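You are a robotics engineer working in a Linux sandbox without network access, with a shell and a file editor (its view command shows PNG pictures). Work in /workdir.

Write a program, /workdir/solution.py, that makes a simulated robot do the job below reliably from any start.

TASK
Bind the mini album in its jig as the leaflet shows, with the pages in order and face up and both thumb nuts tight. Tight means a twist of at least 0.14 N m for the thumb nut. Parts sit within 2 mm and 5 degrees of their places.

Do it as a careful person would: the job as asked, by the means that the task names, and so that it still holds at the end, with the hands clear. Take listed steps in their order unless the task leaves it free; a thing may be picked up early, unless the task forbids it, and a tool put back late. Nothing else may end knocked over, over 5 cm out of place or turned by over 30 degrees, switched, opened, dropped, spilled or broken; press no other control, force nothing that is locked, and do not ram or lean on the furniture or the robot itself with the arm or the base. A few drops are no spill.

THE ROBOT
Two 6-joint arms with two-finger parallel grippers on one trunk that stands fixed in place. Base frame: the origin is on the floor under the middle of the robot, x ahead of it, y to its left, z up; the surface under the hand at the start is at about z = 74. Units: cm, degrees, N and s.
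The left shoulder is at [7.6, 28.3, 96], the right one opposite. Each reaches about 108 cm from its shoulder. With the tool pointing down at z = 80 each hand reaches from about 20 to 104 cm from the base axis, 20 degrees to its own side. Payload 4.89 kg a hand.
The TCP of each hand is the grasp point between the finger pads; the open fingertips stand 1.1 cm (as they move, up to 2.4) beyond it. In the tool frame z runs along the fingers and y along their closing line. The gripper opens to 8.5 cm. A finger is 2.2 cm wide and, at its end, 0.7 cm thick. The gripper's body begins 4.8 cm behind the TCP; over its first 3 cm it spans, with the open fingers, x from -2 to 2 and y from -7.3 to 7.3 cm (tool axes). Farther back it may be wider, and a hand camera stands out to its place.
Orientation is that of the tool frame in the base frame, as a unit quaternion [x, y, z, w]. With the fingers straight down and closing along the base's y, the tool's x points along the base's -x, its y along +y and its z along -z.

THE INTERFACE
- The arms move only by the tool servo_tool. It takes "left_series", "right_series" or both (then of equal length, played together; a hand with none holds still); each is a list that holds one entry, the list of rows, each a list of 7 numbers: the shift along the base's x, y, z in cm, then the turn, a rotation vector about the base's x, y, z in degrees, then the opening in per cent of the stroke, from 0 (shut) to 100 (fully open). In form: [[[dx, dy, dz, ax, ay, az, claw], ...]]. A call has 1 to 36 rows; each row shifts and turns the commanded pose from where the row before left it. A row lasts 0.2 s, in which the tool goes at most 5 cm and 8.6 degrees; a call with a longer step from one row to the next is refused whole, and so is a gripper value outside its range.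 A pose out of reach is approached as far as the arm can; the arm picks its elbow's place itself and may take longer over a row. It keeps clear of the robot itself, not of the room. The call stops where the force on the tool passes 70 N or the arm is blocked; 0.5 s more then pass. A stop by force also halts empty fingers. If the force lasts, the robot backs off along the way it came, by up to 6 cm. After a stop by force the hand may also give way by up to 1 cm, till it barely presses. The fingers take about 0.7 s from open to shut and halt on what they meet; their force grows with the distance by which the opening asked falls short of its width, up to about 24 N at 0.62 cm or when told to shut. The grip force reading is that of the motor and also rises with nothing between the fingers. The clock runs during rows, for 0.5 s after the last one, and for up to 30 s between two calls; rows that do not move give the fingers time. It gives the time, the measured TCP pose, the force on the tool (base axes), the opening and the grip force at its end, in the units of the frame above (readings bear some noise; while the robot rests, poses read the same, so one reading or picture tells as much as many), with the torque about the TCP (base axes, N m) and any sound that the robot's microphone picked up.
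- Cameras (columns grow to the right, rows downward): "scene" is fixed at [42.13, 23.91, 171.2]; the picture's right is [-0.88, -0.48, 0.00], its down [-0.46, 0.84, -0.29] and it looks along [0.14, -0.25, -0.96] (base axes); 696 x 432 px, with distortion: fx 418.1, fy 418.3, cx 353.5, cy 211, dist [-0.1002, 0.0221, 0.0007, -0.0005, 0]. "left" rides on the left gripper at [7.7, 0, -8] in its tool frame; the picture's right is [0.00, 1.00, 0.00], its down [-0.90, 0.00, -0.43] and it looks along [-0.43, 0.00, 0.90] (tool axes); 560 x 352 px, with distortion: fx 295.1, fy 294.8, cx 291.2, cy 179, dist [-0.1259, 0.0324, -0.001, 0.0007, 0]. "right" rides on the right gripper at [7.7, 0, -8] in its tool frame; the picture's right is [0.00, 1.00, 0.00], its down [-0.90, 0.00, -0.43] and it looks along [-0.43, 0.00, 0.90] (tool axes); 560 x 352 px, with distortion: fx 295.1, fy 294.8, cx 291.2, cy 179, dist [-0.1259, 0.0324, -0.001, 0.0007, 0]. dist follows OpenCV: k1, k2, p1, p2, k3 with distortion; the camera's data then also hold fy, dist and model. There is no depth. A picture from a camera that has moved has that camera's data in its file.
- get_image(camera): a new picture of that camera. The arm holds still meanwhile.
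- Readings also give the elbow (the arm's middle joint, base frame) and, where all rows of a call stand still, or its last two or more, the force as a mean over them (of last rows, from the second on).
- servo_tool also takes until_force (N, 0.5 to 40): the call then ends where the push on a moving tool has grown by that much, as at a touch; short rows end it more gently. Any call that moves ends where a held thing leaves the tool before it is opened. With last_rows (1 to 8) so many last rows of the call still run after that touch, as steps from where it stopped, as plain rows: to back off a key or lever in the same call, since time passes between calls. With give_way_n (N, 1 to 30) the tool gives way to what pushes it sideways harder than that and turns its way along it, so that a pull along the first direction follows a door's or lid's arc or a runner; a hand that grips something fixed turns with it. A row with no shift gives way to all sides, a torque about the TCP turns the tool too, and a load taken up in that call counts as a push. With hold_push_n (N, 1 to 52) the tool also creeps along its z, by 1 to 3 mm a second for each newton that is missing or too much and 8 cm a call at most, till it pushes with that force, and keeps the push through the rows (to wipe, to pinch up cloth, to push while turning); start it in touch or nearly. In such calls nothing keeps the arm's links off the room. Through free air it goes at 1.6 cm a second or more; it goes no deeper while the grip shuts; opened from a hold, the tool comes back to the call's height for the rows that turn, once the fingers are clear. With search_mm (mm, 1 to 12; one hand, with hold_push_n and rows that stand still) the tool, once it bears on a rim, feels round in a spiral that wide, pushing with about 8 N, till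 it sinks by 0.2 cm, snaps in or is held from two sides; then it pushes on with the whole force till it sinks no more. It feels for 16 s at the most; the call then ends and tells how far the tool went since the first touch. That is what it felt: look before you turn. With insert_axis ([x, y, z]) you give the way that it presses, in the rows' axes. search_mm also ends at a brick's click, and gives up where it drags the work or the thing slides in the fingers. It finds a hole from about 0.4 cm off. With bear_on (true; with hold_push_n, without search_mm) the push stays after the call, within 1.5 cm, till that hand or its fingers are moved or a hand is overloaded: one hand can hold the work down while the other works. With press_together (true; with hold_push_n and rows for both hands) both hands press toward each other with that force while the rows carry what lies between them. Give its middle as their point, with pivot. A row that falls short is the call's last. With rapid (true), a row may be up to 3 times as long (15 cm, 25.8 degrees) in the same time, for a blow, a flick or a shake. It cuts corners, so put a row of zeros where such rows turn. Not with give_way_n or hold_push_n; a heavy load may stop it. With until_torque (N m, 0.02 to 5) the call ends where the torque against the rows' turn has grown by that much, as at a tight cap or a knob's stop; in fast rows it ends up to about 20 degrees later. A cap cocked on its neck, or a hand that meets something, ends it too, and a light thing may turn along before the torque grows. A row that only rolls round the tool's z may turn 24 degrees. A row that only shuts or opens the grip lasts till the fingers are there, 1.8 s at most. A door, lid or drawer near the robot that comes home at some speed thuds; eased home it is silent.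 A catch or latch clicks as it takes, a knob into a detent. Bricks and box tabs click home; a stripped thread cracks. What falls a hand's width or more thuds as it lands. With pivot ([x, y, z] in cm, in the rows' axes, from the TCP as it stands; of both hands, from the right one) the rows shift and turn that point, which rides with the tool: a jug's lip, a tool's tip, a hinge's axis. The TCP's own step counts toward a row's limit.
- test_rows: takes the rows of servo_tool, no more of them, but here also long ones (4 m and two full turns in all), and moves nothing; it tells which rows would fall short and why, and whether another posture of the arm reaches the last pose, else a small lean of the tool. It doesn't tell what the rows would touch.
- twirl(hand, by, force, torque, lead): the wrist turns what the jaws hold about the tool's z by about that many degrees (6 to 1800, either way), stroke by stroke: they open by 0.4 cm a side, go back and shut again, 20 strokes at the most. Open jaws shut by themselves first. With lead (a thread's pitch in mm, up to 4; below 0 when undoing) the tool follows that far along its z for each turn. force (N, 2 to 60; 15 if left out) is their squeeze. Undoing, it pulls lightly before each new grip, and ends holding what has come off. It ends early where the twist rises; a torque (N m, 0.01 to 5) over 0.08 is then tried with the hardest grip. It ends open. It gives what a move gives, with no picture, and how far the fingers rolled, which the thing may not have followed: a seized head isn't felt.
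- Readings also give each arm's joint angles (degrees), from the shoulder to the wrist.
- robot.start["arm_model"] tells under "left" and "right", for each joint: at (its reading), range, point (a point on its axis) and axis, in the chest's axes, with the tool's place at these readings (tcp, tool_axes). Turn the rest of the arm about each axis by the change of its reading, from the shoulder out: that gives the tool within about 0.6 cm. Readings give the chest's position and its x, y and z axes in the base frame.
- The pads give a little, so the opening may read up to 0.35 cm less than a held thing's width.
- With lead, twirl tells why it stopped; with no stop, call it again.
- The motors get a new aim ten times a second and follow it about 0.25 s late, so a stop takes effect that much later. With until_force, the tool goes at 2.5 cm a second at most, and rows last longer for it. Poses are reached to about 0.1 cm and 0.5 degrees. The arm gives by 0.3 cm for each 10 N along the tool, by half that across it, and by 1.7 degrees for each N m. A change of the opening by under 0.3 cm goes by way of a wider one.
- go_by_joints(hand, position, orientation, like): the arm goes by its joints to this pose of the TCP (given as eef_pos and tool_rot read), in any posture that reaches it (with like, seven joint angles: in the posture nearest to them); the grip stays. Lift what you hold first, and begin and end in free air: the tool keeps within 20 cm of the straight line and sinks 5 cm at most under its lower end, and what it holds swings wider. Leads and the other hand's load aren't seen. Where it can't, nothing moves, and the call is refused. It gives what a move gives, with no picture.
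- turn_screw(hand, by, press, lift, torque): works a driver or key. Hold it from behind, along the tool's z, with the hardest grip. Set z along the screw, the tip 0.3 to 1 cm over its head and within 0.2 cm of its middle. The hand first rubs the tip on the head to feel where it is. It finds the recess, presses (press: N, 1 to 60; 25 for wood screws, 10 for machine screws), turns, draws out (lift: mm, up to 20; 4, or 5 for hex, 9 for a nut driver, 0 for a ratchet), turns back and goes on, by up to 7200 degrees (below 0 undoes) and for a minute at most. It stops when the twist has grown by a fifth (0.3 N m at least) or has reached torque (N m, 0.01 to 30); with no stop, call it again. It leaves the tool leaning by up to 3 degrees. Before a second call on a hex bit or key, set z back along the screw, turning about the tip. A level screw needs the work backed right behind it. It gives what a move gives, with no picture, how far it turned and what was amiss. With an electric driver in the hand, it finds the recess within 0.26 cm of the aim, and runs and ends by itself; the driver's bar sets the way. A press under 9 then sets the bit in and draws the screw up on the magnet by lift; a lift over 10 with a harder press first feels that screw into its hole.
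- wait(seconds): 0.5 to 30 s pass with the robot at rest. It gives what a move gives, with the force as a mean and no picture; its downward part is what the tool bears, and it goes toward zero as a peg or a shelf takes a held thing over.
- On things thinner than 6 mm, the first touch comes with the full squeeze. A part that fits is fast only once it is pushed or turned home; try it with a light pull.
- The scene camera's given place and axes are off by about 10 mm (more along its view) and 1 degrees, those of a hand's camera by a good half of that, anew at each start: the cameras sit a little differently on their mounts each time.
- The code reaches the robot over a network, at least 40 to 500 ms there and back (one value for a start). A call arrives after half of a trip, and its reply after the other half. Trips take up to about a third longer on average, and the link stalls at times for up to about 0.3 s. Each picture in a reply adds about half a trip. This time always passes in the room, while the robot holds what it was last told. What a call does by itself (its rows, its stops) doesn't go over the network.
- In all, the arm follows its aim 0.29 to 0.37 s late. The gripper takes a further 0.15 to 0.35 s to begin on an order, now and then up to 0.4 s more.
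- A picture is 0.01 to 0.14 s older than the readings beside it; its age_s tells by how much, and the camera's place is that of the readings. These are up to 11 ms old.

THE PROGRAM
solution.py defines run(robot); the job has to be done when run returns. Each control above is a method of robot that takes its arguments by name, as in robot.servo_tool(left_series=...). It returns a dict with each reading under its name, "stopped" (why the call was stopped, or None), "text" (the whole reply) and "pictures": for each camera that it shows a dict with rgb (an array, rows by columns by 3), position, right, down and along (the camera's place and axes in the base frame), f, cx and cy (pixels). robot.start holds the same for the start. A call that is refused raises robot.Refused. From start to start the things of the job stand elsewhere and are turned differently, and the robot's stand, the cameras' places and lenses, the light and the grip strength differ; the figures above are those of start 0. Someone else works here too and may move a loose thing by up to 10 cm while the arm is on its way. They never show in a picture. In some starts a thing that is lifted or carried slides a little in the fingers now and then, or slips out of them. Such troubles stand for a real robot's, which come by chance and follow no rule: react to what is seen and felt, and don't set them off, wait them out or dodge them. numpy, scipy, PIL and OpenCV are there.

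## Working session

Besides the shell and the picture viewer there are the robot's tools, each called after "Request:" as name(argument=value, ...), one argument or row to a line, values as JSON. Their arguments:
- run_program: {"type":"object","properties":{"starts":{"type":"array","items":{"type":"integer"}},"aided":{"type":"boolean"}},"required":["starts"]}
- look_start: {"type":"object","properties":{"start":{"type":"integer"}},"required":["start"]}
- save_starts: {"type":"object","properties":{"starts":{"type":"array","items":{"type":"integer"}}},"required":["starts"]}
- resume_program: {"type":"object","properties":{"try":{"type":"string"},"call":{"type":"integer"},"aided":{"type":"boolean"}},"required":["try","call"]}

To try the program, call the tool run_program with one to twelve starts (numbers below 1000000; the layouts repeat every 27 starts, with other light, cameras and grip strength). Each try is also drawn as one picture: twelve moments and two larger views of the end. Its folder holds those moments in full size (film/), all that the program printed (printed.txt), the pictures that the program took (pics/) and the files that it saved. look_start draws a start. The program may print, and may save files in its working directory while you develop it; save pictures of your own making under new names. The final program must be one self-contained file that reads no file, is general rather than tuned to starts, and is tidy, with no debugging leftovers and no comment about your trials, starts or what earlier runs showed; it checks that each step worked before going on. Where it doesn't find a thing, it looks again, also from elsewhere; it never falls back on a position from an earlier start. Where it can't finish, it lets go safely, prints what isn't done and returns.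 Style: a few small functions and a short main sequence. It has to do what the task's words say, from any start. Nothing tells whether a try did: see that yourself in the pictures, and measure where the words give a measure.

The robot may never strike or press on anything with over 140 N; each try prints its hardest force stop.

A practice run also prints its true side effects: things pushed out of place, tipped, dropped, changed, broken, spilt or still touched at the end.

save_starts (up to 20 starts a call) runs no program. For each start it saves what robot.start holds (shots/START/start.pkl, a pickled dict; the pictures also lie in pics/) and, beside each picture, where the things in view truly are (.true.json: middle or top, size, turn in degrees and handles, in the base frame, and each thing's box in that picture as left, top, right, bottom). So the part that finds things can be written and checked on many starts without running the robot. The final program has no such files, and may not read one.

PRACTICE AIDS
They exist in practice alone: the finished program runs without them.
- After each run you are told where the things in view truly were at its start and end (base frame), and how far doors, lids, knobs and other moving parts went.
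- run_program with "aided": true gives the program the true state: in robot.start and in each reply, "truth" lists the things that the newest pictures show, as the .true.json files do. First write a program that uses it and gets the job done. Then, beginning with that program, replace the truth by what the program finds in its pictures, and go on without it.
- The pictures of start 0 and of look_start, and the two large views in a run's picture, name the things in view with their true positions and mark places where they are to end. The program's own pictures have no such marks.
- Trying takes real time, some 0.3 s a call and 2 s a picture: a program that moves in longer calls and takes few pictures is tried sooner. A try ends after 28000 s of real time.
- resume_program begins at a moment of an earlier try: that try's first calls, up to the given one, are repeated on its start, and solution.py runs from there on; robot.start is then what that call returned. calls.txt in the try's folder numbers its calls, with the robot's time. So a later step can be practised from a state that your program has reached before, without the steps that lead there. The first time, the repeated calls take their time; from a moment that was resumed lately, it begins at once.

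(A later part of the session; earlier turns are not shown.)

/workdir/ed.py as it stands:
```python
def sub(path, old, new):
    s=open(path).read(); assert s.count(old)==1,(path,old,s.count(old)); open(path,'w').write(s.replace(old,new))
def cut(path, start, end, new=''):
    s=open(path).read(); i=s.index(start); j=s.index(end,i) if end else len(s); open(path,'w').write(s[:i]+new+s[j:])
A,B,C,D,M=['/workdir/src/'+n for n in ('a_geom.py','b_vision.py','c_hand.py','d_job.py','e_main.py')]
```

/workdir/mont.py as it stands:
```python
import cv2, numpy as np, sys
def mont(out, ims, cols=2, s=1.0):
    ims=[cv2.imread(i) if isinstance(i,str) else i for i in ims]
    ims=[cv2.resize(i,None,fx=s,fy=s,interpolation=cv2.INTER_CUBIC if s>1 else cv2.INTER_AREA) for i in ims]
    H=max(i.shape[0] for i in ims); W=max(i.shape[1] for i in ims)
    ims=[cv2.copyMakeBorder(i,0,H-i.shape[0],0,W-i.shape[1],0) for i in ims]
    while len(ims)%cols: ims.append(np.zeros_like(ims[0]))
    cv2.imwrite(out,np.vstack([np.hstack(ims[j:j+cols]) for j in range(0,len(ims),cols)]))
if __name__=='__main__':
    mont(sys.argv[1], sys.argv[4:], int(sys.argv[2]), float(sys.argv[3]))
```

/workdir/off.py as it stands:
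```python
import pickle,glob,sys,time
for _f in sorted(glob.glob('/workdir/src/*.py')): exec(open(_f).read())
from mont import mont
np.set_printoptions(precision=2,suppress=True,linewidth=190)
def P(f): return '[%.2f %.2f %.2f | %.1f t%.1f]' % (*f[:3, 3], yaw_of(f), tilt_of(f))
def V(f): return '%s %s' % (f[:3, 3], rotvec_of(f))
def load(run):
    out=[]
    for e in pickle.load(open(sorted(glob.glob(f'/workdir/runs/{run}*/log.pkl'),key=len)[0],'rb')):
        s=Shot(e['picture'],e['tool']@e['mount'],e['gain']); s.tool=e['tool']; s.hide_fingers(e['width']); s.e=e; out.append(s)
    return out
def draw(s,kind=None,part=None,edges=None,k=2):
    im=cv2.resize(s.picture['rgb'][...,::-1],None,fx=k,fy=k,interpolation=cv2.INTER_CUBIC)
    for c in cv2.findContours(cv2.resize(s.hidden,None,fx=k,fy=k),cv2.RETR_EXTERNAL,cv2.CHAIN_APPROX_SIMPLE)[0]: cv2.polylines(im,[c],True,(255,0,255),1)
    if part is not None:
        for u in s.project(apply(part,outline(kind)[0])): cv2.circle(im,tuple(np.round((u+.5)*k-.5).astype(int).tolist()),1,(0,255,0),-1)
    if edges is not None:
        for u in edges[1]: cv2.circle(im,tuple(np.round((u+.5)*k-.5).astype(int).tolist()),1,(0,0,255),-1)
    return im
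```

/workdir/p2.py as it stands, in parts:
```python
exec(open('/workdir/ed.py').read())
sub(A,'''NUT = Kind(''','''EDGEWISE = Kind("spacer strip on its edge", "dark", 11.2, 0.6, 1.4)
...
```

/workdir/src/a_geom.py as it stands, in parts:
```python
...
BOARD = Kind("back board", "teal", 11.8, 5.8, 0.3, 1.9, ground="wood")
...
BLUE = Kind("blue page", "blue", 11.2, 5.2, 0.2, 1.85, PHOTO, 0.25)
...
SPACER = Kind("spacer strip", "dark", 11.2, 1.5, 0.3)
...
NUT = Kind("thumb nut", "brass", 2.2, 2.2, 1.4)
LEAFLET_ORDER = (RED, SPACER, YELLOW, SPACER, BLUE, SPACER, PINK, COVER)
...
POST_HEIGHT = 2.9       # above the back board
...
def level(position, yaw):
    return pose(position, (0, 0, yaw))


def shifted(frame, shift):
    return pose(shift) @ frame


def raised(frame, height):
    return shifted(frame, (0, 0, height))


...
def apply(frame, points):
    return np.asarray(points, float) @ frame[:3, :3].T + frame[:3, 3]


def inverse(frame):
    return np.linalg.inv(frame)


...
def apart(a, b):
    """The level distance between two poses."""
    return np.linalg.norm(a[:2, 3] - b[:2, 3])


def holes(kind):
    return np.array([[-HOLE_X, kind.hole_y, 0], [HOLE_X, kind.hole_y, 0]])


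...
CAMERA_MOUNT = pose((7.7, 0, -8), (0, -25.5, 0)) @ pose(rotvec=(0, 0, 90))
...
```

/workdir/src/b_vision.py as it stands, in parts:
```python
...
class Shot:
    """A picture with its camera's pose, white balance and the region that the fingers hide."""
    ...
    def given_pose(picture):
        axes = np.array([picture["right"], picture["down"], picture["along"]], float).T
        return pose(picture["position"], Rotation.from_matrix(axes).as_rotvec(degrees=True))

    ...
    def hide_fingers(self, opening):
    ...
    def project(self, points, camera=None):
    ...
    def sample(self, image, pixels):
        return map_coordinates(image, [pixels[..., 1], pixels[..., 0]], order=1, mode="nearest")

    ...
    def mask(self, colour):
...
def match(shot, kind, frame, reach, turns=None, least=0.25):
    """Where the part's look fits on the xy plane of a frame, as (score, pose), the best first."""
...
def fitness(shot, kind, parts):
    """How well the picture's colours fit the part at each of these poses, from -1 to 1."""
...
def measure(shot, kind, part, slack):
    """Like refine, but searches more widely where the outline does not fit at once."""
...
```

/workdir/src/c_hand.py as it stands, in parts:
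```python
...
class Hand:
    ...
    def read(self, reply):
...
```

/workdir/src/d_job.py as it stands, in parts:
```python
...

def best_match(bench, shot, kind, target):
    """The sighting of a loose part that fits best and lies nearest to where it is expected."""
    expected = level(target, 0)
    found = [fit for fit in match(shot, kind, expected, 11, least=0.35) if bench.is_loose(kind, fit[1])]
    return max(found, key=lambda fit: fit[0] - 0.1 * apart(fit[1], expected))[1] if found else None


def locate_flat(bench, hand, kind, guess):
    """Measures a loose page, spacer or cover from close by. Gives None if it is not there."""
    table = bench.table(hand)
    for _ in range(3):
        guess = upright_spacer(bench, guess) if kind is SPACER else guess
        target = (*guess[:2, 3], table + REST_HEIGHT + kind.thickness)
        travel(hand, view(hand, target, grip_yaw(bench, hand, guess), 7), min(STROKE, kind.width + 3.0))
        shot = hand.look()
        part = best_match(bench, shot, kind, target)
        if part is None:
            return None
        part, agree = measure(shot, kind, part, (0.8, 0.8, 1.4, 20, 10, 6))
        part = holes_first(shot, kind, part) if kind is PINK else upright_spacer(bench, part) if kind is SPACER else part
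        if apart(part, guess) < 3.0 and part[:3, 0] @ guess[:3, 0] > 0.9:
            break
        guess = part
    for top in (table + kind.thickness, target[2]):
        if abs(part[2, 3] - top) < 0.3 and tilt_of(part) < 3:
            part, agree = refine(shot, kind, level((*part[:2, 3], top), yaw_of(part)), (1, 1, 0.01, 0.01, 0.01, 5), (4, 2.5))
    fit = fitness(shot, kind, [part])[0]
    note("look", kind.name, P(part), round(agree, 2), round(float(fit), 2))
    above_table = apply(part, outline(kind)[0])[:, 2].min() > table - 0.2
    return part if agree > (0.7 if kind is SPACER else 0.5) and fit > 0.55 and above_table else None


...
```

View /workdir/my/b1.png

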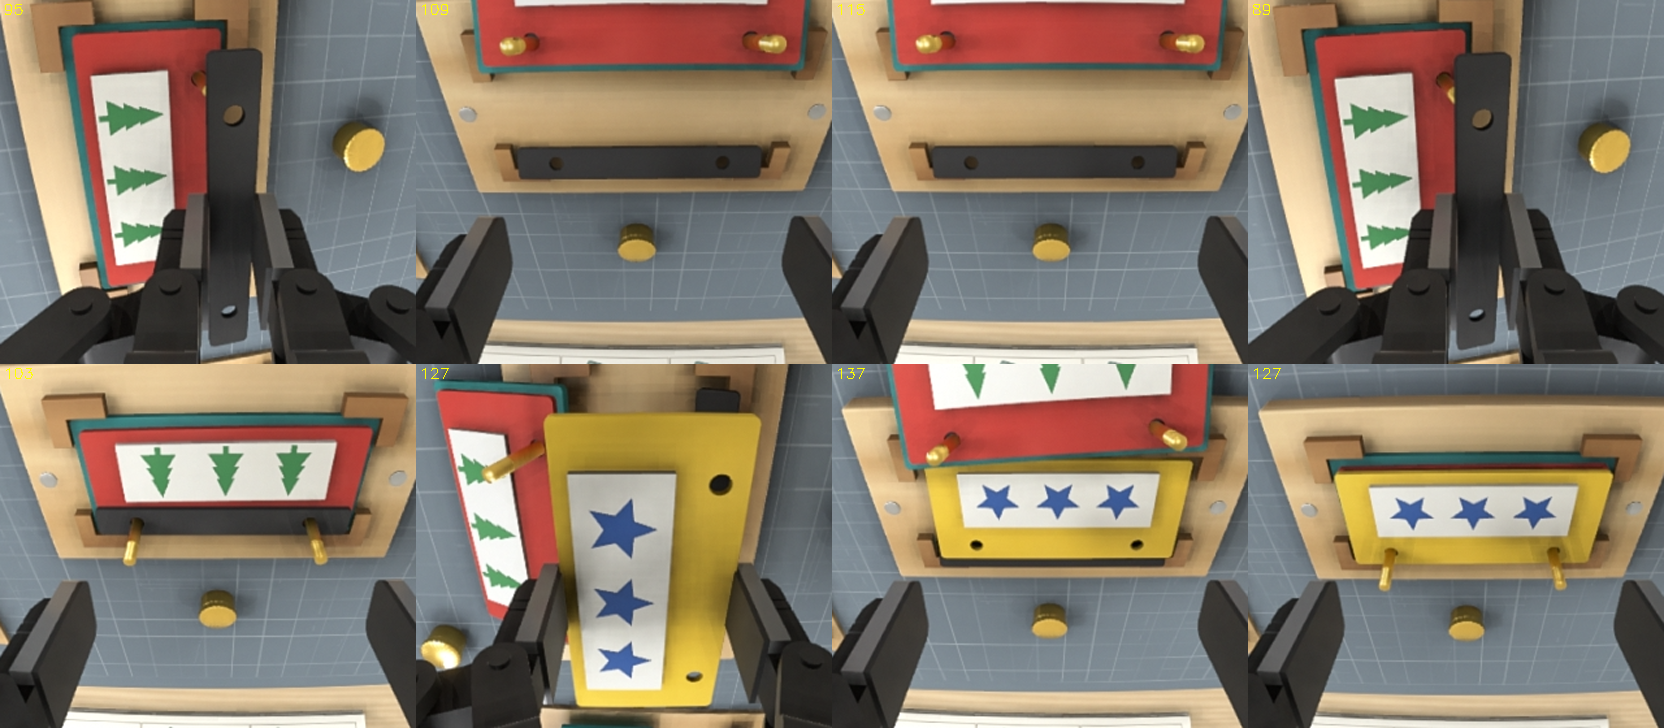

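```bash
cd /workdir; python3 - <<'E'
from off import *
L=load('037_start45')
for i in (22,23,24,25):
    s=L[i]; print(i,s.e['who'],P(s.tool),s.e['width'],s.e.get('notes',[])[:3])
    for t in s.e['truth']:
        if t['name'][:6] in('spacer','album ') and (abs(t['centre'][0]-87)<8 and abs(t['centre'][1]+2)<5 or i==23 and t['centre'][0]>99): print('    ',{k:v for k,v in t.items() if k not in('box','size')})
E
sed -n 95,109p runs/037_start45/calls.txt | tr '\n' ';'; grep -h "^lean" runs/030_*/notes.txt runs/029_*/notes.txt 2>/dev/null| awk '{print $2,$3}' | sort | uniq -c | sort -k1nr | head -30 | tr '\n' ';'
```

```text
22 look_at_stack [84.40 -2.00 82.47 | 179.8 t15.2] 8.5 ['scan 0.1 0.95']
     {'name': 'album page', 'centre': [86.2, -2.0, 75.7], 'yaw': -90.0, 'tilt': 0, 'foot_top_z': [75.5, 76.0]}
     {'name': 'album back board', 'centre': [86.1, -2.0, 76.8], 'yaw': -90.0, 'tilt': 0, 'foot_top_z': [75.2, 78.4]}
23 locate_flat [99.57 22.41 82.38 | 89.5 t10.8] 4.52 ['look spacer strip [100.92 21.89 75.47 | -92.2 t0.0] 0.92 0.95', 'lean -14.0 -0.0 0 0.52']
     {'name': 'album page', 'centre': [86.2, -2.0, 75.7], 'yaw': -90.0, 'tilt': 0, 'foot_top_z': [75.5, 76.0]}
     {'name': 'spacer strip', 'centre': [100.9, 21.8, 75.3], 'yaw': -92.0, 'tilt': 0, 'foot_top_z': [75.2, 75.4]}
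     {'name': 'album back board', 'centre': [86.1, -2.0, 76.8], 'yaw': -90.0, 'tilt': 0, 'foot_top_z': [75.2, 78.4]}
24 in_hand [87.61 -2.01 81.67 | 90.3 t13.9] 1.54 ['held [ 0.08  0.1  -0.07] [-0.03 -0.48  0.01] 0.76 [-0.09  0.05  1.86] 1.54', 'gap 1.04 14.0 4.6']
     {'name': 'album page', 'centre': [86.2, -2.0, 75.7], 'yaw': -90.0, 'tilt': 0, 'foot_top_z': [75.5, 76.0]}
     {'name': 'spacer strip', 'centre': [88.1, -2.0, 79.8], 'yaw': -90.0, 'tilt': 0, 'foot_top_z': [79.7, 80.0]}
     {'name': 'album back board', 'centre': [86.1, -2.0, 76.8], 'yaw': -90.0, 'tilt': 0, 'foot_top_z': [75.2, 78.4]}
25 look_at_stack [86.21 -1.98 82.77 | 179.6 t15.0] 8.54 ['scan 0.5 0.91', 'stack [-0.01  0.03  0.54] [10.13 -0.24 -0.09] 0.73 0.92']
     {'name': 'album page', 'centre': [80.8, -2.1, 75.6], 'yaw': -90.0, 'tilt': 23, 'foot_top_z': [74.4, 76.9]}
     {'name': 'spacer strip', 'centre': [88.7, -2.1, 75.7], 'yaw': -90.0, 'tilt': 153, 'foot_top_z': [75.2, 76.1]}
     {'name': 'album back board', 'centre': [80.4, -2.1, 76.6], 'yaw': -90.0, 'tilt': 23, 'foot_top_z': [74.0, 79.2]}
95 158.2 s servo_tool;96 160.0 s servo_tool;97 161.2 s servo_tool;98 162.7 s servo_tool;99 165.2 s servo_tool;100 166.4 s servo_tool;101 169.2 s servo_tool;102 169.3 s get_image;103 170.6 s servo_tool;104 171.7 s servo_tool;105 172.9 s servo_tool;106 174.1 s servo_tool;107 177.0 s servo_tool;108 179.0 s servo_tool;109 180.4 s servo_tool;    120 0 0;      5 2 0;      3 0 -2;      2 -8 0;      2 18 0;      2 2 2;      2 4 0;      2 4 8;      1 -10 0;      1 -2 0;      1 -4 0;      1 10 6;      1 14 0;      1 18 6;      1 2 -2;      1 2 12;      1 6 0;      1 8 0;
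```

```bash
cd /workdir; sed -n 63,104p runs/037_start45/calls.txt | sed 's/servo_tool//' | tr '\n' ';'; echo; sed -n 60,100p runs/036_start45/calls.txt | sed 's/servo_tool//' | tr '\n' ';'; echo;  grep -v "^above\|^look\|^stroke\|^twist" runs/037_start46/notes.txt | sed 's/: the force on the tool.*//' | cut -c1-150 | grep -n "TROU\|SHORT\|stack"
```

```text
63 101.8 s get_image;64 105.3 s ;65 109.1 s ;66 109.2 s get_image;67 111.3 s ;68 113.0 s ;69 114.9 s ;70 116.5 s ;71 117.5 s ;72 119.1 s ;73 120.3 s ;74 123.2 s ;75 123.4 s get_image;76 124.7 s ;77 125.8 s ;78 127.0 s ;79 128.2 s ;80 129.4 s ;81 131.8 s ;82 134.6 s ;83 135.8 s ;84 138.2 s ;85 139.6 s ;86 143.2 s ;87 143.3 s get_image;88 145.0 s ;89 149.0 s ;90 150.4 s ;91 152.0 s ;92 152.1 s get_image;93 156.0 s ;94 156.1 s get_image;95 158.2 s ;96 160.0 s ;97 161.2 s ;98 162.7 s ;99 165.2 s ;100 166.4 s ;101 169.2 s ;102 169.3 s get_image;103 170.6 s ;104 171.7 s ;
60 104.3 s ;61 104.5 s get_image;62 106.6 s ;63 108.3 s ;64 110.2 s ;65 111.8 s ;66 112.8 s ;67 114.3 s ;68 115.5 s ;69 118.5 s ;70 118.6 s get_image;71 120.1 s ;72 121.4 s ;73 122.6 s ;74 123.8 s ;75 125.0 s ;76 127.0 s ;77 129.8 s ;78 130.8 s ;79 132.4 s ;80 133.8 s ;81 137.3 s ;82 137.5 s get_image;83 141.3 s ;84 141.5 s get_image;85 143.0 s ;86 144.9 s ;87 146.5 s ;88 148.8 s ;89 150.0 s ;90 152.8 s ;91 152.9 s get_image;92 154.2 s ;93 155.4 s ;94 156.5 s ;95 157.7 s ;96 159.8 s ;97 162.6 s ;98 164.0 s ;99 165.6 s ;100 167.0 s ;
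```

```bash
cd /workdir; cat > solution.py <<'E'
def run(robot):
    def show(r, t):
        tr = {x['name'][:9]: (x['centre'], x['tilt']) for x in t['truth'] if abs(x['centre'][0]-87)<8 and abs(x['centre'][1]+2)<4 and 'nut' not in x['name'] and 'page' not in x['name']}
        print(r['left_eef_pos'], r.get('left_mean force', r['left_force']), r['left_wrist_torque'], r['left_width'], tr)
    show(robot.start, robot.get_image(camera='left'))
    for i in range(9):
        r = robot.servo_tool(left_series=[[[0,0,-0.2,0,0,0,70/8.5],[0,0,0,0,0,0,70/8.5],[0,0,0,0,0,0,70/8.5]]])
        show(r, robot.get_image(camera='left'))
E
```

```text
(no output)
```

Request:
resume_program(
  try="037_start45",
  call=80,
  aided=true,
)

```text
start 45: the program ran to its end; ended at 144 s after 19 calls; force stops 0; side effects: al strip0 is still touched; picture: runs/038_start45/film.png
truly, at the start (base frame, cm): album page middle [74.9, -22.0, 75.4], turned -94.0 degrees; spacer strip middle [100.9, 21.8, 75.3], turned -92.0 degrees; album page middle [93.6, 22.1, 75.4], turned -92.0 degrees; spacer strip middle [92.3, -23.0, 75.3], turned -94.0 degrees; album page middle [76.8, 22.8, 75.4], turned -92.0 degrees; spacer strip middle [97.6, -23.4, 75.3], turned -94.0 degrees; album page middle [85.2, 22.4, 75.3], turned -92.0 degrees; album cover middle [83.8, -22.5, 75.3], turned -94.0 degrees; thumb nut middle [75.3, -10.2, 74.7], turned 107.0 degrees; thumb nut middle [96.1, -2.2, 74.7], turned -17.0 degrees; clock tower middle [76.7, -69.0, 76.0], turned -90.0 degrees
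truly, at the end (base frame, cm): album page middle [86.2, -2.0, 75.8], turned -90.0 degrees; spacer strip middle [88.0, -2.0, 77.7], turned -90.0 degrees; album page middle [93.6, 22.1, 75.4], turned -92.0 degrees; spacer strip middle [92.3, -23.0, 75.3], turned -94.0 degrees; album page middle [76.8, 22.8, 75.4], turned -92.0 degrees; spacer strip middle [97.6, -23.4, 75.3], turned -94.0 degrees; album cover middle [83.8, -22.5, 75.3], turned -94.0 degrees; thumb nut middle [75.3, -10.2, 74.7], turned 107.0 degrees; thumb nut middle [96.1, -2.2, 74.7], turned -17.0 degrees; album back board middle [86.1, -2.0, 76.9], turned -90.0 degrees; ribbed rest middle [85.8, -22.6, 74.6], turned -94.0 degrees; ribbed rest middle [88.1, 22.3, 74.6], turned -92.0 degrees; leaflet middle [122.7, -9.4, 87.1], turned -91.0 degrees
[87.54, -1.95, 80.79] [-0.7, -0.9, -0.2] [0.01, 0.02, 0.01] 1.41 {'spacer st': ([88.0, -2.0, 79.0], 17), 'album bac': ([86.1, -2.0, 76.8], 0)}
[87.53, -1.94, 80.6] [0.07, -0.03, 0.08] [-0.02, 0.02, -0.03] 1.41 {'spacer st': ([88.0, -2.0, 78.8], 17), 'album bac': ([86.1, -2.0, 76.8], 0)}
[87.53, -1.94, 80.38] [-0.01, 0.06, -0.22] [-0.04, 0.02, -0.03] 1.41 {'spacer st': ([88.0, -2.0, 78.6], 17), 'album bac': ([86.1, -2.0, 76.8], 0)}
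[87.55, -1.93, 80.18] [0.14, 0.06, 0.26] [-0.01, -0.01, 0.01] 1.41 {'spacer st': ([88.0, -2.0, 78.4], 17), 'album bac': ([86.1, -2.0, 76.8], 0)}
[87.52, -1.95, 80.01] [-0.21, -0.01, -0.12] [-0.01, 0.02, -0.03] 1.41 {'spacer st': ([88.0, -2.0, 78.2], 17), 'album bac': ([86.1, -2.0, 76.8], 0)}
[87.51, -1.96, 79.8] [-0.05, -0.21, 0.22] [0.0, 0.01, -0.02] 1.41 {'spacer st': ([88.0, -2.0, 78.0], 17), 'album bac': ([86.1, -2.0, 76.8], 0)}
[87.53, -1.93, 79.57] [-0.22, -0.16, 0.02] [-0.01, 0.04, -0.01] 1.41 {'spacer st': ([88.0, -2.0, 77.8], 17), 'album bac': ([86.1, -2.0, 76.8], 0)}
[87.53, -1.93, 79.4] [0.32, 0.04, 0.37] [-0.01, 0.04, -0.03] 1.41 {'spacer st': ([88.0, -2.0, 77.6], 17), 'album bac': ([86.1, -2.0, 76.8], 0)}
[87.63, -1.92, 79.27] [3.04, -0.21, 1.98] [-0.01, -0.15, -0.13] 1.22 {'spacer st': ([88.0, -2.0, 77.7], 31), 'album bac': ([86.1, -2.0, 76.9], 2)}
[87.63, -1.92, 79.23] [2.7, 0.27, 4.13] [-0.05, -0.2, -0.08] 1.22 {'spacer st': ([88.0, -2.0, 77.7], 32), 'album bac': ([86.1, -2.0, 76.9], 2)}
```

```bash
cd /workdir; cat > rolls.py <<'E'
import glob,re,sys
for f in sorted(glob.glob('/workdir/runs/*/notes.txt')):
    if f.split('/')[-2][:3]<sys.argv[1]: continue
    cur=None; kind=''
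    for l in open(f):
        n=re.findall(r'-?\d+\.?\d*',l)
        if l.startswith('look'): 
            if cur and len(cur)>4: print(' '.join(cur))
            cur=None; kind=l.split()[1]
        if l.startswith('lean') and kind=='spacer' and abs(float(n[0]))>=7: cur=[f.split('/')[-2],'roll',n[0],n[1]]
        elif cur and l.startswith(('grip','carried','work_down')): cur.append(l[0]+l.split(' w ')[1].split()[0]+('!' if 'stopped' in l else ''))
        elif cur and l.startswith('scan'): cur.append('scan'+n[0])
        elif cur and l.startswith('TROU'): cur.append('TROUBLE')
E
python3 rolls.py 020 | grep -v "g0.0" | cut -c1-130
```

```text
022_start15 roll 18 0 g1.5 c1.5 w1.5
022_start16 roll 16 -6 g1.5 c1.5 w1.5! w1.5 w0.0
022_start18 roll 12 -6 g1.51 c1.51 w1.51
022_start23 roll 16 8 g1.52 c1.52 w1.52 w0.0
022_start23 roll 8 0 g1.52 c1.52 w1.52! w1.52! w1.52
028_start12 roll 14 0 g0.64 TROUBLE scan1.4
028_start12 roll 14 0 g0.64 TROUBLE scan1.9
028_start12 roll 14 2 g0.66 TROUBLE scan1.1
028_start12 roll 14 2 g0.65 TROUBLE scan1.07
028_start12 roll 14 4 g0.66 TROUBLE scan1.2
028_start12 roll 14 4 g0.61 TROUBLE scan1.9
028_start12 roll 14 6 g0.67 TROUBLE scan1.9
030_start13 roll 14 0 TROUBLE scan1.85
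030_start15 roll 18 0 g1.47 c0.68! TROUBLE scan2.75
030_start23 roll 18 6 g1.47 TROUBLE scan2.7
030_start23 roll 8 0 g1.5 c1.5 w1.5! w1.5 scan-0.15
030_start26 roll 18 0 g1.49 TROUBLE scan2.65
032_start13 roll -13.0 -0.0 g0.93 TROUBLE scan1.55
032_start13 roll -8.0 0.0 g0.63! TROUBLE scan1.75
032_start13 roll -8.0 0.0 g0.99 TROUBLE scan1.9
032_start15 roll -18.0 0.0 g1.48 c1.48 scan2.15
032_start15 roll -9.0 -6.0 g1.52 c1.52 scan1.25
032_start15 roll -9.0 -8.0 g1.6 c1.51 scan1.3
032_start15 roll -9.0 -6.0 g0.66 TROUBLE scan2.8
032_start15 roll -9.0 -6.0 g0.59 TROUBLE scan2.8
032_start15 roll -7.0 -2.0 g0.64 TROUBLE scan2.1
032_start15 roll -9.0 0.0 g0.62 TROUBLE scan2.15
032_start15 roll -9.0 -2.0 g0.63 TROUBLE scan2.05
032_start15 roll -10.0 -4.0 g0.64 TROUBLE scan2.1
032_start18 roll -14.0 -0.0 g1.53 c1.53 scan2.9
032_start3 roll 24.0 -10.0 g1.48 c1.48 scan2.4
032_start3 roll 7.0 0.0 TROUBLE scan2.38
033_start15 roll -18.0 0.0 g1.49 c1.49 scan2.2
033_start18 roll -14.0 -0.0 g1.52 c1.52 scan2.2
033_start20 roll 20.0 -0.0 g1.52 c1.52 scan1.1
033_start20 roll 16.0 -14.0 g1.52 c1.52 scan2.0
033_start5 roll 36.0 -0.0 g0.23
035_start11 roll -14.0 -8.0 g0.22
035_start15 roll -18.0 -0.0 g1.49 c1.49 scan2.2
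035_start15 roll -9.0 -8.0 g0.24
035_start15 roll -36.0 -4.0 g0.26
035_start18 roll -14.0 0.0 g1.51 c1.51 scan1.97
035_start18 roll -16.0 -6.0 TROUBLE scan2.9
035_start20 roll 21.0 0.0 g1.49 c1.49 scan1.7
035_start24 roll 14.0 -18.0 g1.54 c1.54 scan2.37
035_start24 roll 14.0 -2.0 g1.51 c1.51 scan-1.45
037_start45 roll -14.0 -0.0 g1.54 c1.54 w1.15! w1.15 scan0.5 w0.0 scan0.45
```

```bash
cd /workdir; cat > solution.py <<'E'
def run(robot):
    def show(r, t):
        tr = {x['name'][:9]: (x['centre'], x['tilt']) for x in t['truth'] if abs(x['centre'][0]-87)<8 and abs(x['centre'][1]+2)<4 and 'nut' not in x['name'] and 'page' not in x['name']}
        print(r['left_eef_pos'], r.get('left_mean force', r['left_force']), r['left_wrist_torque'], r['left_width'], tr)
    show(robot.start, robot.get_image(camera='left'))
    c = 215/8.5
    r = robot.servo_tool(left_series=[[[0,0,0,0,0,0,c]]*2]); show(r, robot.get_image(camera='left'))
    for i in range(4):
        r = robot.servo_tool(left_series=[[[0,0,0.6,0,0,0,c]]])
        show(r, robot.get_image(camera='left'))
E
```

```text
(no output)
```

Request:
resume_program(
  try="037_start45",
  call=83,
  aided=true,
)

```text
start 45: the program ran to its end; ended at 143 s after 11 calls; force stops 0; side effects: none; picture: runs/039_start45/film.png
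truly, at the start (base frame, cm): album page middle [74.9, -22.0, 75.4], turned -94.0 degrees; spacer strip middle [100.9, 21.8, 75.3], turned -92.0 degrees; album page middle [93.6, 22.1, 75.4], turned -92.0 degrees; spacer strip middle [92.3, -23.0, 75.3], turned -94.0 degrees; album page middle [76.8, 22.8, 75.4], turned -92.0 degrees; spacer strip middle [97.6, -23.4, 75.3], turned -94.0 degrees; album page middle [85.2, 22.4, 75.3], turned -92.0 degrees; album cover middle [83.8, -22.5, 75.3], turned -94.0 degrees; thumb nut middle [75.3, -10.2, 74.7], turned 107.0 degrees; thumb nut middle [96.1, -2.2, 74.7], turned -17.0 degrees; clock tower middle [76.7, -69.0, 76.0], turned -90.0 degrees
truly, at the end (base frame, cm): album page middle [86.2, -2.0, 75.7], turned -90.0 degrees; spacer strip middle [88.0, -2.0, 76.8], turned -90.0 degrees; album page middle [93.6, 22.1, 75.4], turned -92.0 degrees; spacer strip middle [92.3, -23.0, 75.3], turned -94.0 degrees; album page middle [76.8, 22.8, 75.4], turned -92.0 degrees; spacer strip middle [97.6, -23.4, 75.3], turned -94.0 degrees; album cover middle [83.8, -22.5, 75.3], turned -94.0 degrees; thumb nut middle [75.3, -10.2, 74.7], turned 107.0 degrees; thumb nut middle [96.1, -2.2, 74.7], turned -17.0 degrees; album back board middle [86.1, -2.0, 76.8], turned -90.0 degrees; ribbed rest middle [85.8, -22.6, 74.6], turned -94.0 degrees; ribbed rest middle [88.1, 22.3, 74.6], turned -92.0 degrees; leaflet middle [122.7, -9.4, 87.1], turned -91.0 degrees
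[87.64, -1.94, 79.23] [6.0, -1.7, 4.8] [-0.01, -0.28, -0.08] 1.17 {'spacer st': ([88.0, -2.0, 77.6], 34), 'album bac': ([86.1, -2.0, 76.9], 2)}
[87.67, -1.96, 79.21] [0.63, -0.06, 0.35] [-0.02, 0.02, -0.03] 2.12 {'spacer st': ([88.0, -2.0, 76.8], 9), 'album bac': ([86.1, -2.0, 76.8], 0)}
[87.41, -1.97, 79.44] [0.2, -0.5, -0.9] [0.02, -0.03, 0.01] 2.12 {'spacer st': ([88.0, -2.0, 76.8], 9), 'album bac': ([86.1, -2.0, 76.8], 0)}
[87.4, -1.95, 80.08] [0.6, -0.3, -0.4] [0.0, 0.01, 0.0] 2.12 {'spacer st': ([88.0, -2.0, 76.8], 9), 'album bac': ([86.1, -2.0, 76.8], 0)}
[87.37, -1.9, 80.6] [0.2, 0.3, -0.3] [-0.03, 0.03, -0.01] 2.12 {'spacer st': ([88.0, -2.0, 76.8], 9), 'album bac': ([86.1, -2.0, 76.8], 0)}
[87.41, -1.9, 81.18] [-1.2, 0.1, 0.4] [0.06, -0.02, 0.0] 2.12 {'spacer st': ([88.0, -2.0, 76.8], 9), 'album bac': ([86.1, -2.0, 76.8], 0)}
```

```bash
cd /workdir; cat > solution.py <<'E'
def run(robot):
    def show(r, t):
        tr = {x['name'][:9]: (x['centre'], x['tilt']) for x in t['truth'] if abs(x['centre'][0]-87)<8 and abs(x['centre'][1]+2)<4 and 'nut' not in x['name'] and 'page' not in x['name']}
        print(r['left_eef_pos'], r.get('left_mean force', r['left_force']), r['left_wrist_torque'], r['left_width'], tr)
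    show(robot.start, robot.get_image(camera='left'))
E
```

```text
(no output)
```

Request:
resume_program(
  try="037_start45",
  call=84,
  aided=true,
)

```text
start 45: the program ran to its end; ended at 138 s after 1 calls; force stops 0; side effects: al back was pushed out of place; picture: runs/040_start45/film.png
truly, at the start (base frame, cm): album page middle [74.9, -22.0, 75.4], turned -94.0 degrees; spacer strip middle [100.9, 21.8, 75.3], turned -92.0 degrees; album page middle [93.6, 22.1, 75.4], turned -92.0 degrees; spacer strip middle [92.3, -23.0, 75.3], turned -94.0 degrees; album page middle [76.8, 22.8, 75.4], turned -92.0 degrees; spacer strip middle [97.6, -23.4, 75.3], turned -94.0 degrees; album page middle [85.2, 22.4, 75.3], turned -92.0 degrees; album cover middle [83.8, -22.5, 75.3], turned -94.0 degrees; thumb nut middle [75.3, -10.2, 74.7], turned 107.0 degrees; thumb nut middle [96.1, -2.2, 74.7], turned -17.0 degrees; clock tower middle [76.7, -69.0, 76.0], turned -90.0 degrees
truly, at the end (base frame, cm): album page middle [80.8, -2.1, 75.6], turned -90.0 degrees; spacer strip middle [88.7, -2.1, 75.7], turned -90.0 degrees; album page middle [93.6, 22.1, 75.4], turned -92.0 degrees; spacer strip middle [92.3, -23.0, 75.3], turned -94.0 degrees; album page middle [76.8, 22.8, 75.4], turned -92.0 degrees; spacer strip middle [97.6, -23.4, 75.3], turned -94.0 degrees; album cover middle [83.8, -22.5, 75.3], turned -94.0 degrees; thumb nut middle [75.3, -10.2, 74.7], turned 107.0 degrees; thumb nut middle [96.1, -2.2, 74.7], turned -17.0 degrees; album back board middle [80.4, -2.1, 76.6], turned -90.0 degrees; ribbed rest middle [85.8, -22.6, 74.6], turned -94.0 degrees; ribbed rest middle [88.1, 22.3, 74.6], turned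 -92.0 degrees; leaflet middle [122.7, -9.4, 87.1], turned -91.0 degrees
[87.7, -1.94, 79.26] [0.25, 0.1, 0.26] [0.01, 0.02, 0.01] 2.2 {'spacer st': ([88.7, -2.1, 75.7], 153), 'album bac': ([80.4, -2.1, 76.6], 23)}
```

```bash
cd /workdir; cat runs/036_start46/pics/189_right.json | tr -d ' \n' | cut -c1-600; echo; cat > offp.py <<'E'
from off import *
import json
def note(*w): print('   ',*w)
def shots_from(run, dev, numbers, width):
    L=load(dev); out=[]
    for n in numbers:
        f=glob.glob(f'/workdir/runs/{run}/pics/{n:03d}_*.png')[0]; side=f[:-4].split('_')[-1]
        j=json.load(open(f[:-4]+'.json')); e=[s for s in L if s.e['side']==side][-1].e
        pic=dict(e['picture']); pic.update({k:j[k] for k in ('position','right','down','along') if k in j}); pic['rgb']=cv2.imread(f)[...,::-1].copy()
        off=e['tool'][:3,3]-(Shot.given_pose(e['picture'])@inverse(CAMERA_MOUNT))[:3,3]
        tool=shifted(Shot.given_pose(pic)@inverse(CAMERA_MOUNT),off)
        s=Shot(pic,tool@e['mount'],e['gain']); s.tool=tool; s.hide_fingers(width); out.append(s)
    return out
E
python3 - <<'E'
from offp import *
S=shots_from('036_start46','037_start46',[189,191,194,196,198],8.2)
ims=[]
for s in S:
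    target=(s.tool[0,3],s.tool[1,3],75.4)
    f=match(s,BLUE,level(target,0),11,least=0.2); print(P(s.tool),[(round(a,2),P(b)) for a,b in f])
    if f:
        part,agree=measure(s,BLUE,f[0][1],(0.8,0.8,1.4,20,10,6)); print(P(part),agree,fitness(s,BLUE,[part])); ims.append(draw(s,BLUE,part,k=1))
    else: ims.append(draw(s,k=1))
mont('my/b2.png',ims,3,1.0)
E
```

```text
{"position":[81.24,-9.41,90.26],"right":[-0.9963,-0.0853,0.001],"down":[-0.0766,0.8994,0.4302],"along":[-0.0376,0.4285,-0.9028],"f":295.1,"cx":291.2,"cy":179.0,"fy":294.8,"dist":[-0.1259,0.0324,-0.001,0.0007,0],"model":"radial","age_s":0.049}

[80.66 -1.70 82.21 | -85.1 t0.1] [(np.float32(0.5), '[83.21 -1.40 75.40 | 90.0 t0.0]')]
[83.24 -1.00 75.98 | 91.4 t3.8] 0.328125 [0.58]
[83.13 -1.39 82.64 | 91.7 t0.4] [(np.float32(0.5), '[82.98 -2.89 75.40 | 90.0 t0.0]')]
[83.10 -1.64 75.97 | 94.8 t18.3] 0.2894736842105263 [0.61]
[71.34 -15.86 99.32 | 179.7 t0.2] []
[80.65 -1.12 82.50 | -90.0 t0.4] [(np.float32(0.5), '[83.35 -1.42 75.40 | 90.0 t0.0]')]
[83.32 -1.13 76.07 | 91.6 t3.6] 0.3384615384615385 [0.61]
[83.21 -1.24 82.31 | 91.8 t0.2] [(np.float32(0.5), '[83.06 -3.04 75.40 | 90.0 t0.0]')]
[83.01 -2.99 75.33 | 91.4 t0.6] 0.3548387096774194 [0.57]
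```

View /workdir/my/b2.png

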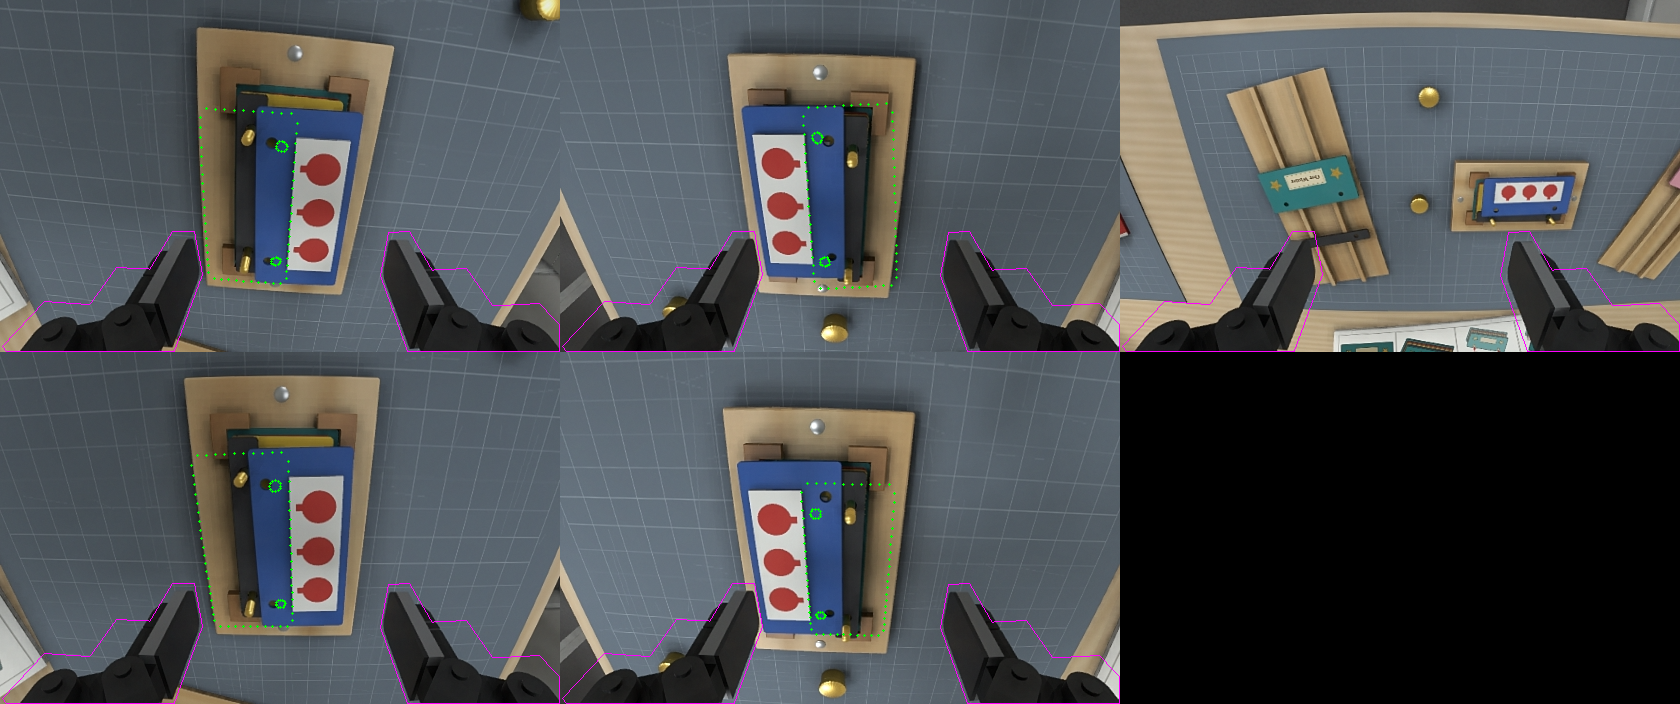

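```bash
cd /workdir; python3 - <<'E'
exec(open('/workdir/ed.py').read())
cut(D,'def best_match(','def locate_flat(','''def best_match(bench, shot, kind, target, heights=(0,)):
    """The sighting of a loose part that fits best and lies nearest to where it is expected."""
    expected = level(target, 0)
    found = [(score - 0.1 * apart(part, expected) - 0.04 * abs(height), part) for height in heights
             for score, part in match(shot, kind, raised(expected, height), 11, least=0.35) if bench.is_loose(kind, part)]
    return max(found, key=lambda fit: fit[0])[1] if found else None


''')
sub(D,'''        part = best_match(bench, shot, kind, target)
        if part is None:''','''        part = best_match(bench, shot, kind, target, (0,) if kind is SPACER else (-1.2, 0, 1.0, 2.0, 3.0))
        if part is None:''')
E
cat > t10.py <<'E'
from offp import *
from multiprocessing import Pool
class Bn:
    def is_loose(s,k,p): return True
K={k.name:k for k in LEAFLET_ORDER}
def both(s,kind):
    target=(s.tool[0,3]+7*s.tool[0,2],s.tool[1,3]+7*s.tool[1,2],75.4); out=[]
    for hs in ((0,),(-1.2,0,1,2,3)):
        p=best_match(Bn(),s,kind,target,hs)
        if p is None: out.append(None); continue
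        z=p[2,3]; p,a=measure(s,kind,p,(0.8,0.8,1.4,20,10,6)); out.append((p,a,float(fitness(s,kind,[p])[0]),z))
    return out
def job(run):
    L=load(run); res=[]; kind=None; T=[l for l in open(glob.glob(f'/workdir/runs/{run}/notes.txt')[0])]
    nxt=None
    for i in range(len(L)-1,-1,-1):
        s=L[i]
        if s.e['who']!='locate_flat': nxt=None; continue
        n=[x for x in s.e.get('notes',[]) if x.startswith('look ')]
        if n: nxt=next((k for name,k in K.items() if n[0].startswith('look '+name)),None)
        if nxt is None or nxt is SPACER: continue
        a,b=both(s,nxt); ok=[x is not None and x[1]>0.5 and x[2]>0.55 for x in (a,b)]
        same=a is not None and b is not None and np.linalg.norm(a[0][:3,3]-b[0][:3,3])<0.25
        res.append((run,i,nxt.name,ok,same,[x and '%s a%.2f f%.2f z%.1f'%(P(x[0]),*x[1:]) for x in (a,b)]))
    return res
if __name__=='__main__':
    t=time.time()
    for s in shots_from('036_start46','037_start46',[189,191,196,198],8.2): print([x and '%s a%.2f f%.2f z%.1f'%(P(x[0]),*x[1:]) for x in both(s,BLUE)])
    print(time.time()-t)
    runs=[r.split('/')[-2] for p in sys.argv[1:] for r in sorted(glob.glob(f'/workdir/runs/{p}*/log.pkl'))]
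    R=[x for r in Pool(6).map(job,runs) for x in r]
    print(len(R),'ok old/new',np.sum([r[3] for r in R],0))
    for r in R:
        if r[3][0]!=r[3][1] or (r[3][0] and not r[4]): print(*r[:4],*r[5])
E
nproc; OMP_NUM_THREADS=1 timeout 570 python3 t10.py 030 037 | cut -c1-190 | head -50
```

```text
2
['[83.23 -1.64 75.48 | 91.9 t11.4] a0.32 f0.58 z75.4', '[80.07 -1.56 76.78 | -88.5 t0.6] a1.00 f0.98 z76.4']
['[83.09 -2.10 76.00 | 91.8 t1.9] a0.33 f0.59 z75.4', '[83.09 -2.10 76.00 | 91.8 t1.9] a0.33 f0.59 z75.4']
['[83.32 -1.15 76.09 | 91.6 t3.6] a0.32 f0.61 z75.4', '[80.10 -1.56 76.75 | -88.5 t0.4] a1.00 f0.98 z76.4']
['[83.01 -3.00 75.32 | 91.4 t0.6] a0.35 f0.57 z75.4', '[80.06 -1.53 76.79 | -88.5 t0.7] a0.95 f0.82 z77.4']
10.308023929595947
167 ok old/new [149 165]
030_start0 61 pink page [True, True] [65.71 -0.27 78.01 | 88.1 t19.5] a0.76 f0.88 z75.4 [65.67 -0.13 77.79 | 87.9 t19.7] a0.76 f0.88 z78.4
030_start0 60 pink page [True, True] [65.66 -0.64 77.80 | 87.4 t20.3] a0.70 f0.96 z75.4 [65.77 -0.48 78.14 | 87.0 t19.8] a0.72 f0.98 z77.4
030_start0 46 blue page [True, True] [65.66 0.57 76.65 | -89.0 t24.6] a0.71 f0.63 z75.4 [65.69 -1.27 77.56 | -90.4 t27.1] a1.00 f0.92 z77.4
030_start1 43 blue page [True, True] [80.34 4.96 76.83 | -86.6 t8.8] a0.70 f0.96 z75.4 [80.29 5.08 77.06 | -86.6 t14.1] a0.92 f0.98 z77.4
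030_start1 41 blue page [True, True] [80.34 4.74 76.87 | -86.6 t9.4] a0.75 f0.93 z75.4 [80.28 5.07 77.08 | -86.6 t14.1] a0.90 f0.98 z77.4
030_start10 51 blue page [True, True] [75.47 2.23 77.11 | -90.8 t24.3] a0.77 f0.71 z75.4 [75.43 3.14 77.42 | -89.8 t27.1] a1.00 f0.91 z77.4
030_start15 27 red page [True, True] [85.44 -0.39 76.39 | -88.2 t26.3] a0.74 f0.74 z75.4 [85.38 -2.15 76.97 | -90.2 t29.7] a0.98 f0.94 z77.4
030_start15 25 red page [np.False_, True] [89.00 0.41 74.76 | 90.9 t15.3] a0.33 f0.60 z75.4 [85.36 -2.16 77.01 | -90.1 t30.0] a1.00 f0.91 z77.4
030_start15 24 red page [True, True] [85.48 -0.19 76.16 | -88.2 t30.6] a0.55 f0.71 z75.4 [85.50 -2.16 77.11 | -90.1 t34.2] a0.86 f0.90 z76.4
030_start17 68 blue page [np.False_, True] [78.13 0.45 76.02 | 93.5 t2.8] a0.37 f0.56 z75.4 [74.84 0.69 76.72 | -86.3 t0.8] a0.92 f1.00 z76.4
030_start17 66 blue page [np.False_, True] [78.02 0.86 76.35 | 93.6 t3.7] a0.33 f0.61 z75.4 [74.81 0.70 76.75 | -86.4 t0.6] a0.94 f1.00 z76.4
030_start17 64 blue page [np.False_, True] [78.11 0.39 76.01 | 93.5 t2.4] a0.35 f0.56 z75.4 [74.83 0.70 76.74 | -86.4 t1.0] a0.97 f1.00 z76.4
030_start17 62 blue page [np.False_, True] [78.15 -0.50 75.37 | 93.6 t2.2] a0.36 f0.57 z75.4 [74.82 0.70 76.76 | -86.4 t0.9] a0.95 f0.99 z76.4
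030_start17 45 yellow page [True, True] [75.77 -3.91 76.66 | -92.5 t28.9] a0.71 f0.79 z75.4 [75.69 -1.82 77.29 | -90.1 t32.5] a0.98 f0.84 z77.4
030_start17 42 yellow page [np.False_, True] [75.36 -4.26 74.67 | -94.1 t28.4] a0.39 f0.61 z75.4 [75.60 -1.76 77.33 | -90.1 t31.3] a0.81 f0.71 z77.4
030_start19 67 pink page [True, True] [80.50 1.07 78.48 | 84.7 t34.2] a0.51 f0.73 z75.4 [80.64 -1.61 77.77 | 90.8 t20.0] a0.74 f0.88 z78.4
030_start19 66 pink page [True, True] [80.70 -3.86 77.59 | 92.7 t16.6] a0.55 f0.70 z75.4 [80.66 -2.00 77.90 | 90.0 t20.5] a0.73 f0.95 z78.4
030_start23 78 yellow page [np.False_, True] [85.05 10.57 74.32 | -89.9 t3.9] a0.37 f0.64 z75.4 [85.27 7.60 76.98 | -90.6 t28.4] a0.71 f0.76 z76.4
030_start23 77 yellow page [True, True] [88.28 9.20 76.86 | 89.4 t4.0] a0.65 f0.59 z75.4 [85.29 7.60 77.00 | -90.6 t28.5] a0.60 f0.61 z77.4
030_start23 76 yellow page [np.False_, True] [88.77 4.46 74.65 | 90.6 t1.2] a0.48 f0.42 z75.4 [85.32 7.49 76.93 | -90.5 t28.7] a0.98 f0.80 z77.4
030_start23 75 yellow page [True, True] [85.67 6.42 76.81 | -90.6 t28.8] a0.79 f0.68 z75.4 [85.61 7.52 77.22 | -90.0 t32.1] a0.95 f0.84 z77.4
030_start23 73 yellow page [True, True] [88.43 9.56 76.33 | 90.0 t2.3] a0.73 f0.57 z75.4 [85.56 7.60 77.27 | -90.0 t32.1] a0.69 f0.62 z77.4
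030_start23 65 yellow page [True, True] [85.76 6.20 76.21 | -90.6 t23.0] a0.69 f0.65 z75.4 [85.63 7.71 77.28 | -89.9 t32.6] a1.00 f0.84 z77.4
030_start23 59 yellow page [True, True] [85.77 6.34 76.26 | -90.9 t24.1] a0.69 f0.67 z75.4 [85.65 7.90 77.27 | -90.1 t32.9] a0.98 f0.86 z77.4
030_start23 43 red page [np.False_, True] [88.65 5.20 75.69 | 89.2 t10.4] a0.06 f0.57 z75.4 [85.36 8.23 76.89 | -90.0 t29.6] a0.98 f0.95 z77.4
030_start23 40 red page [np.False_, True] [88.58 5.47 75.92 | 89.5 t11.0] a0.06 f0.58 z75.4 [85.37 8.24 76.86 | -90.1 t29.5] a1.00 f0.95 z77.4
030_start23 37 red page [np.False_, True] [88.01 8.77 78.41 | 88.6 t11.3] a0.06 f0.57 z75.4 [85.36 8.22 76.87 | -90.0 t29.7] a1.00 f0.92 z77.4
030_start23 36 red page [True, True] [85.34 8.21 76.88 | -90.0 t29.4] a0.98 f0.91 z75.4 [85.41 7.83 76.26 | -89.6 t23.4] a0.71 f0.89 z77.4
030_start23 34 red page [np.False_, True] [88.66 5.07 75.58 | 89.5 t10.6] a0.06 f0.57 z75.4 [85.35 8.19 76.85 | -90.2 t29.5] a1.00 f0.94 z77.4
030_start23 33 red page [True, True] [85.39 6.82 76.31 | -91.2 t25.7] a0.76 f0.70 z75.4 [85.33 8.22 76.87 | -90.1 t29.6] a1.00 f0.92 z76.4
030_start23 31 red page [np.False_, True] [88.63 5.21 75.70 | 88.6 t10.5] a0.06 f0.57 z75.4 [85.36 8.23 76.85 | -90.1 t29.6] a1.00 f0.94 z77.4
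030_start23 28 red page [np.False_, True] [88.44 5.90 76.37 | 89.8 t12.4] a0.06 f0.55 z75.4 [85.35 8.22 76.88 | -90.0 t29.6] a1.00 f0.92 z77.4
030_start23 25 red page [np.False_, True] [88.62 5.38 75.85 | 88.1 t13.0] a0.06 f0.57 z75.4 [85.36 8.22 76.91 | -90.0 t30.0] a0.98 f0.93 z77.4
030_start25 82 cover [np.False_, True] [68.44 -1.55 78.60 | 89.1 t21.0] a0.27 f0.42 z75.4 [65.53 -3.58 78.05 | -91.8 t15.5] a0.96 f0.77 z76.4
030_start25 26 red page [True, True] [65.43 -0.71 76.52 | -89.1 t26.1] a0.79 f0.65 z75.4 [65.37 -1.71 76.86 | -90.1 t29.5] a1.00 f0.93 z76.4
030_start25 24 red page [True, True] [65.42 -1.28 76.75 | -89.9 t27.3] a0.77 f0.87 z75.4 [65.37 -1.71 76.85 | -90.1 t29.6] a0.98 f0.98 z77.4
030_start4 57 pink page [True, True] [70.12 2.38 77.32 | 91.4 t2.1] a0.78 f0.87 z75.4 [70.11 2.62 77.39 | 91.2 t3.7] a0.74 f0.87 z77.4
```

```bash
cd /workdir; python3 - <<'E'
exec(open('/workdir/ed.py').read())
cut(D,'def best_match(','def locate_flat(','''def best_match(bench, shot, kind, target, heights=(0,)):
    """The sighting of a loose part that fits best and lies nearest to where it is expected."""
    expected, pull = level(target, 0), 0.1 if kind in (SPACER, NUT) else 0.02
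    found = [(score - pull * apart(part, expected) - 0.04 * abs(height), part) for height in heights
             for score, part in match(shot, kind, raised(expected, height), 11, least=0.35) if bench.is_loose(kind, part)]
    return max(found, key=lambda fit: fit[0])[1] if found else None


''')
E
cat > t11.py <<'E'
from off import *
import re
R=[]
for p in sys.argv[1:]:
  for f in sorted(glob.glob(f'/workdir/runs/{p}*/log.pkl')):
    run=f.split('/')[-2]; board={}
    for l in open(f.replace('log.pkl','notes.txt')):
        if l.startswith('mount'):
            n=[float(x) for x in re.findall(r'-?\d+\.?\d*(?:e-?\d+)?',l)]; board[l.split()[1]]=level(n[6:9],n[9])
    if len(board)<2: continue
    E=pickle.load(open(f,'rb'))
    for i,e in enumerate(E):
        if e['who']!='look_at_stack': continue
        sc=[x for x in e.get('notes',[]) if x.startswith('scan')]
        if not sc: continue
        h,fit=map(float,sc[0].split()[1:3])
        if not (fit>0.75 and -0.45<h<0.6): continue
        s=Shot(e['picture'],e['tool']@e['mount'],e['gain']); s.tool=e['tool']; s.hide_fingers(e['width'])
        tips=holes(BOARD)[:,None]+[(x,0,POST_HEIGHT-z) for x in np.linspace(-0.15,0.15,3) for z in np.linspace(0.1,0.6,6)]
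        px=s.project(apply(board[e['side']],tips))
        R.append((s.sample(s.mask('brass'),px).mean(1).min(),s.sample(s.mask('warm'),px).mean(1).min(),run,i,h))
R.sort(); print(len(R))
for r in R[:26]: print('%.2f %.2f'%r[:2],*r[2:],end=' | ')
E
timeout 570 python3 t11.py 022 023 024 025 026 027 028 029 030 035 037
```

```text
146
0.00 0.25 037_start45 29 -0.3 | 0.00 0.48 037_start45 35 -0.35 | 0.00 0.54 037_start45 42 -0.3 | 0.00 0.82 037_start45 26 0.45 | 0.00 0.89 037_start45 25 0.5 | 0.00 1.00 037_start45 32 -0.05 | 0.42 1.00 030_start25 41 0.05 | 0.44 1.00 028_start21 37 0.15 | 0.44 1.00 028_start21 49 0.15 | 0.46 1.00 030_start25 86 0.1 | 0.47 1.00 030_start25 58 -0.05 | 0.48 1.00 028_start20 58 0.05 | 0.50 1.00 035_start18 22 0.1 | 0.56 1.00 030_start19 78 0.05 | 0.57 1.00 030_start26 26 0.15 | 0.59 1.00 030_start25 66 -0.1 | 0.59 1.00 028_start21 43 -0.15 | 0.61 1.00 037_start45 22 0.1 | 0.62 1.00 028_start20 64 0.0 | 0.62 1.00 028_start21 55 -0.05 | 0.63 1.00 028_start12 25 0.1 | 0.64 1.00 035_start5 22 0.2 | 0.64 1.00 030_start0 25 0.15 | 0.64 1.00 035_start3 22 0.05 | 0.64 1.00 028_start21 61 0.05 | 0.65 1.00 030_start0 74 0.0 | 
```

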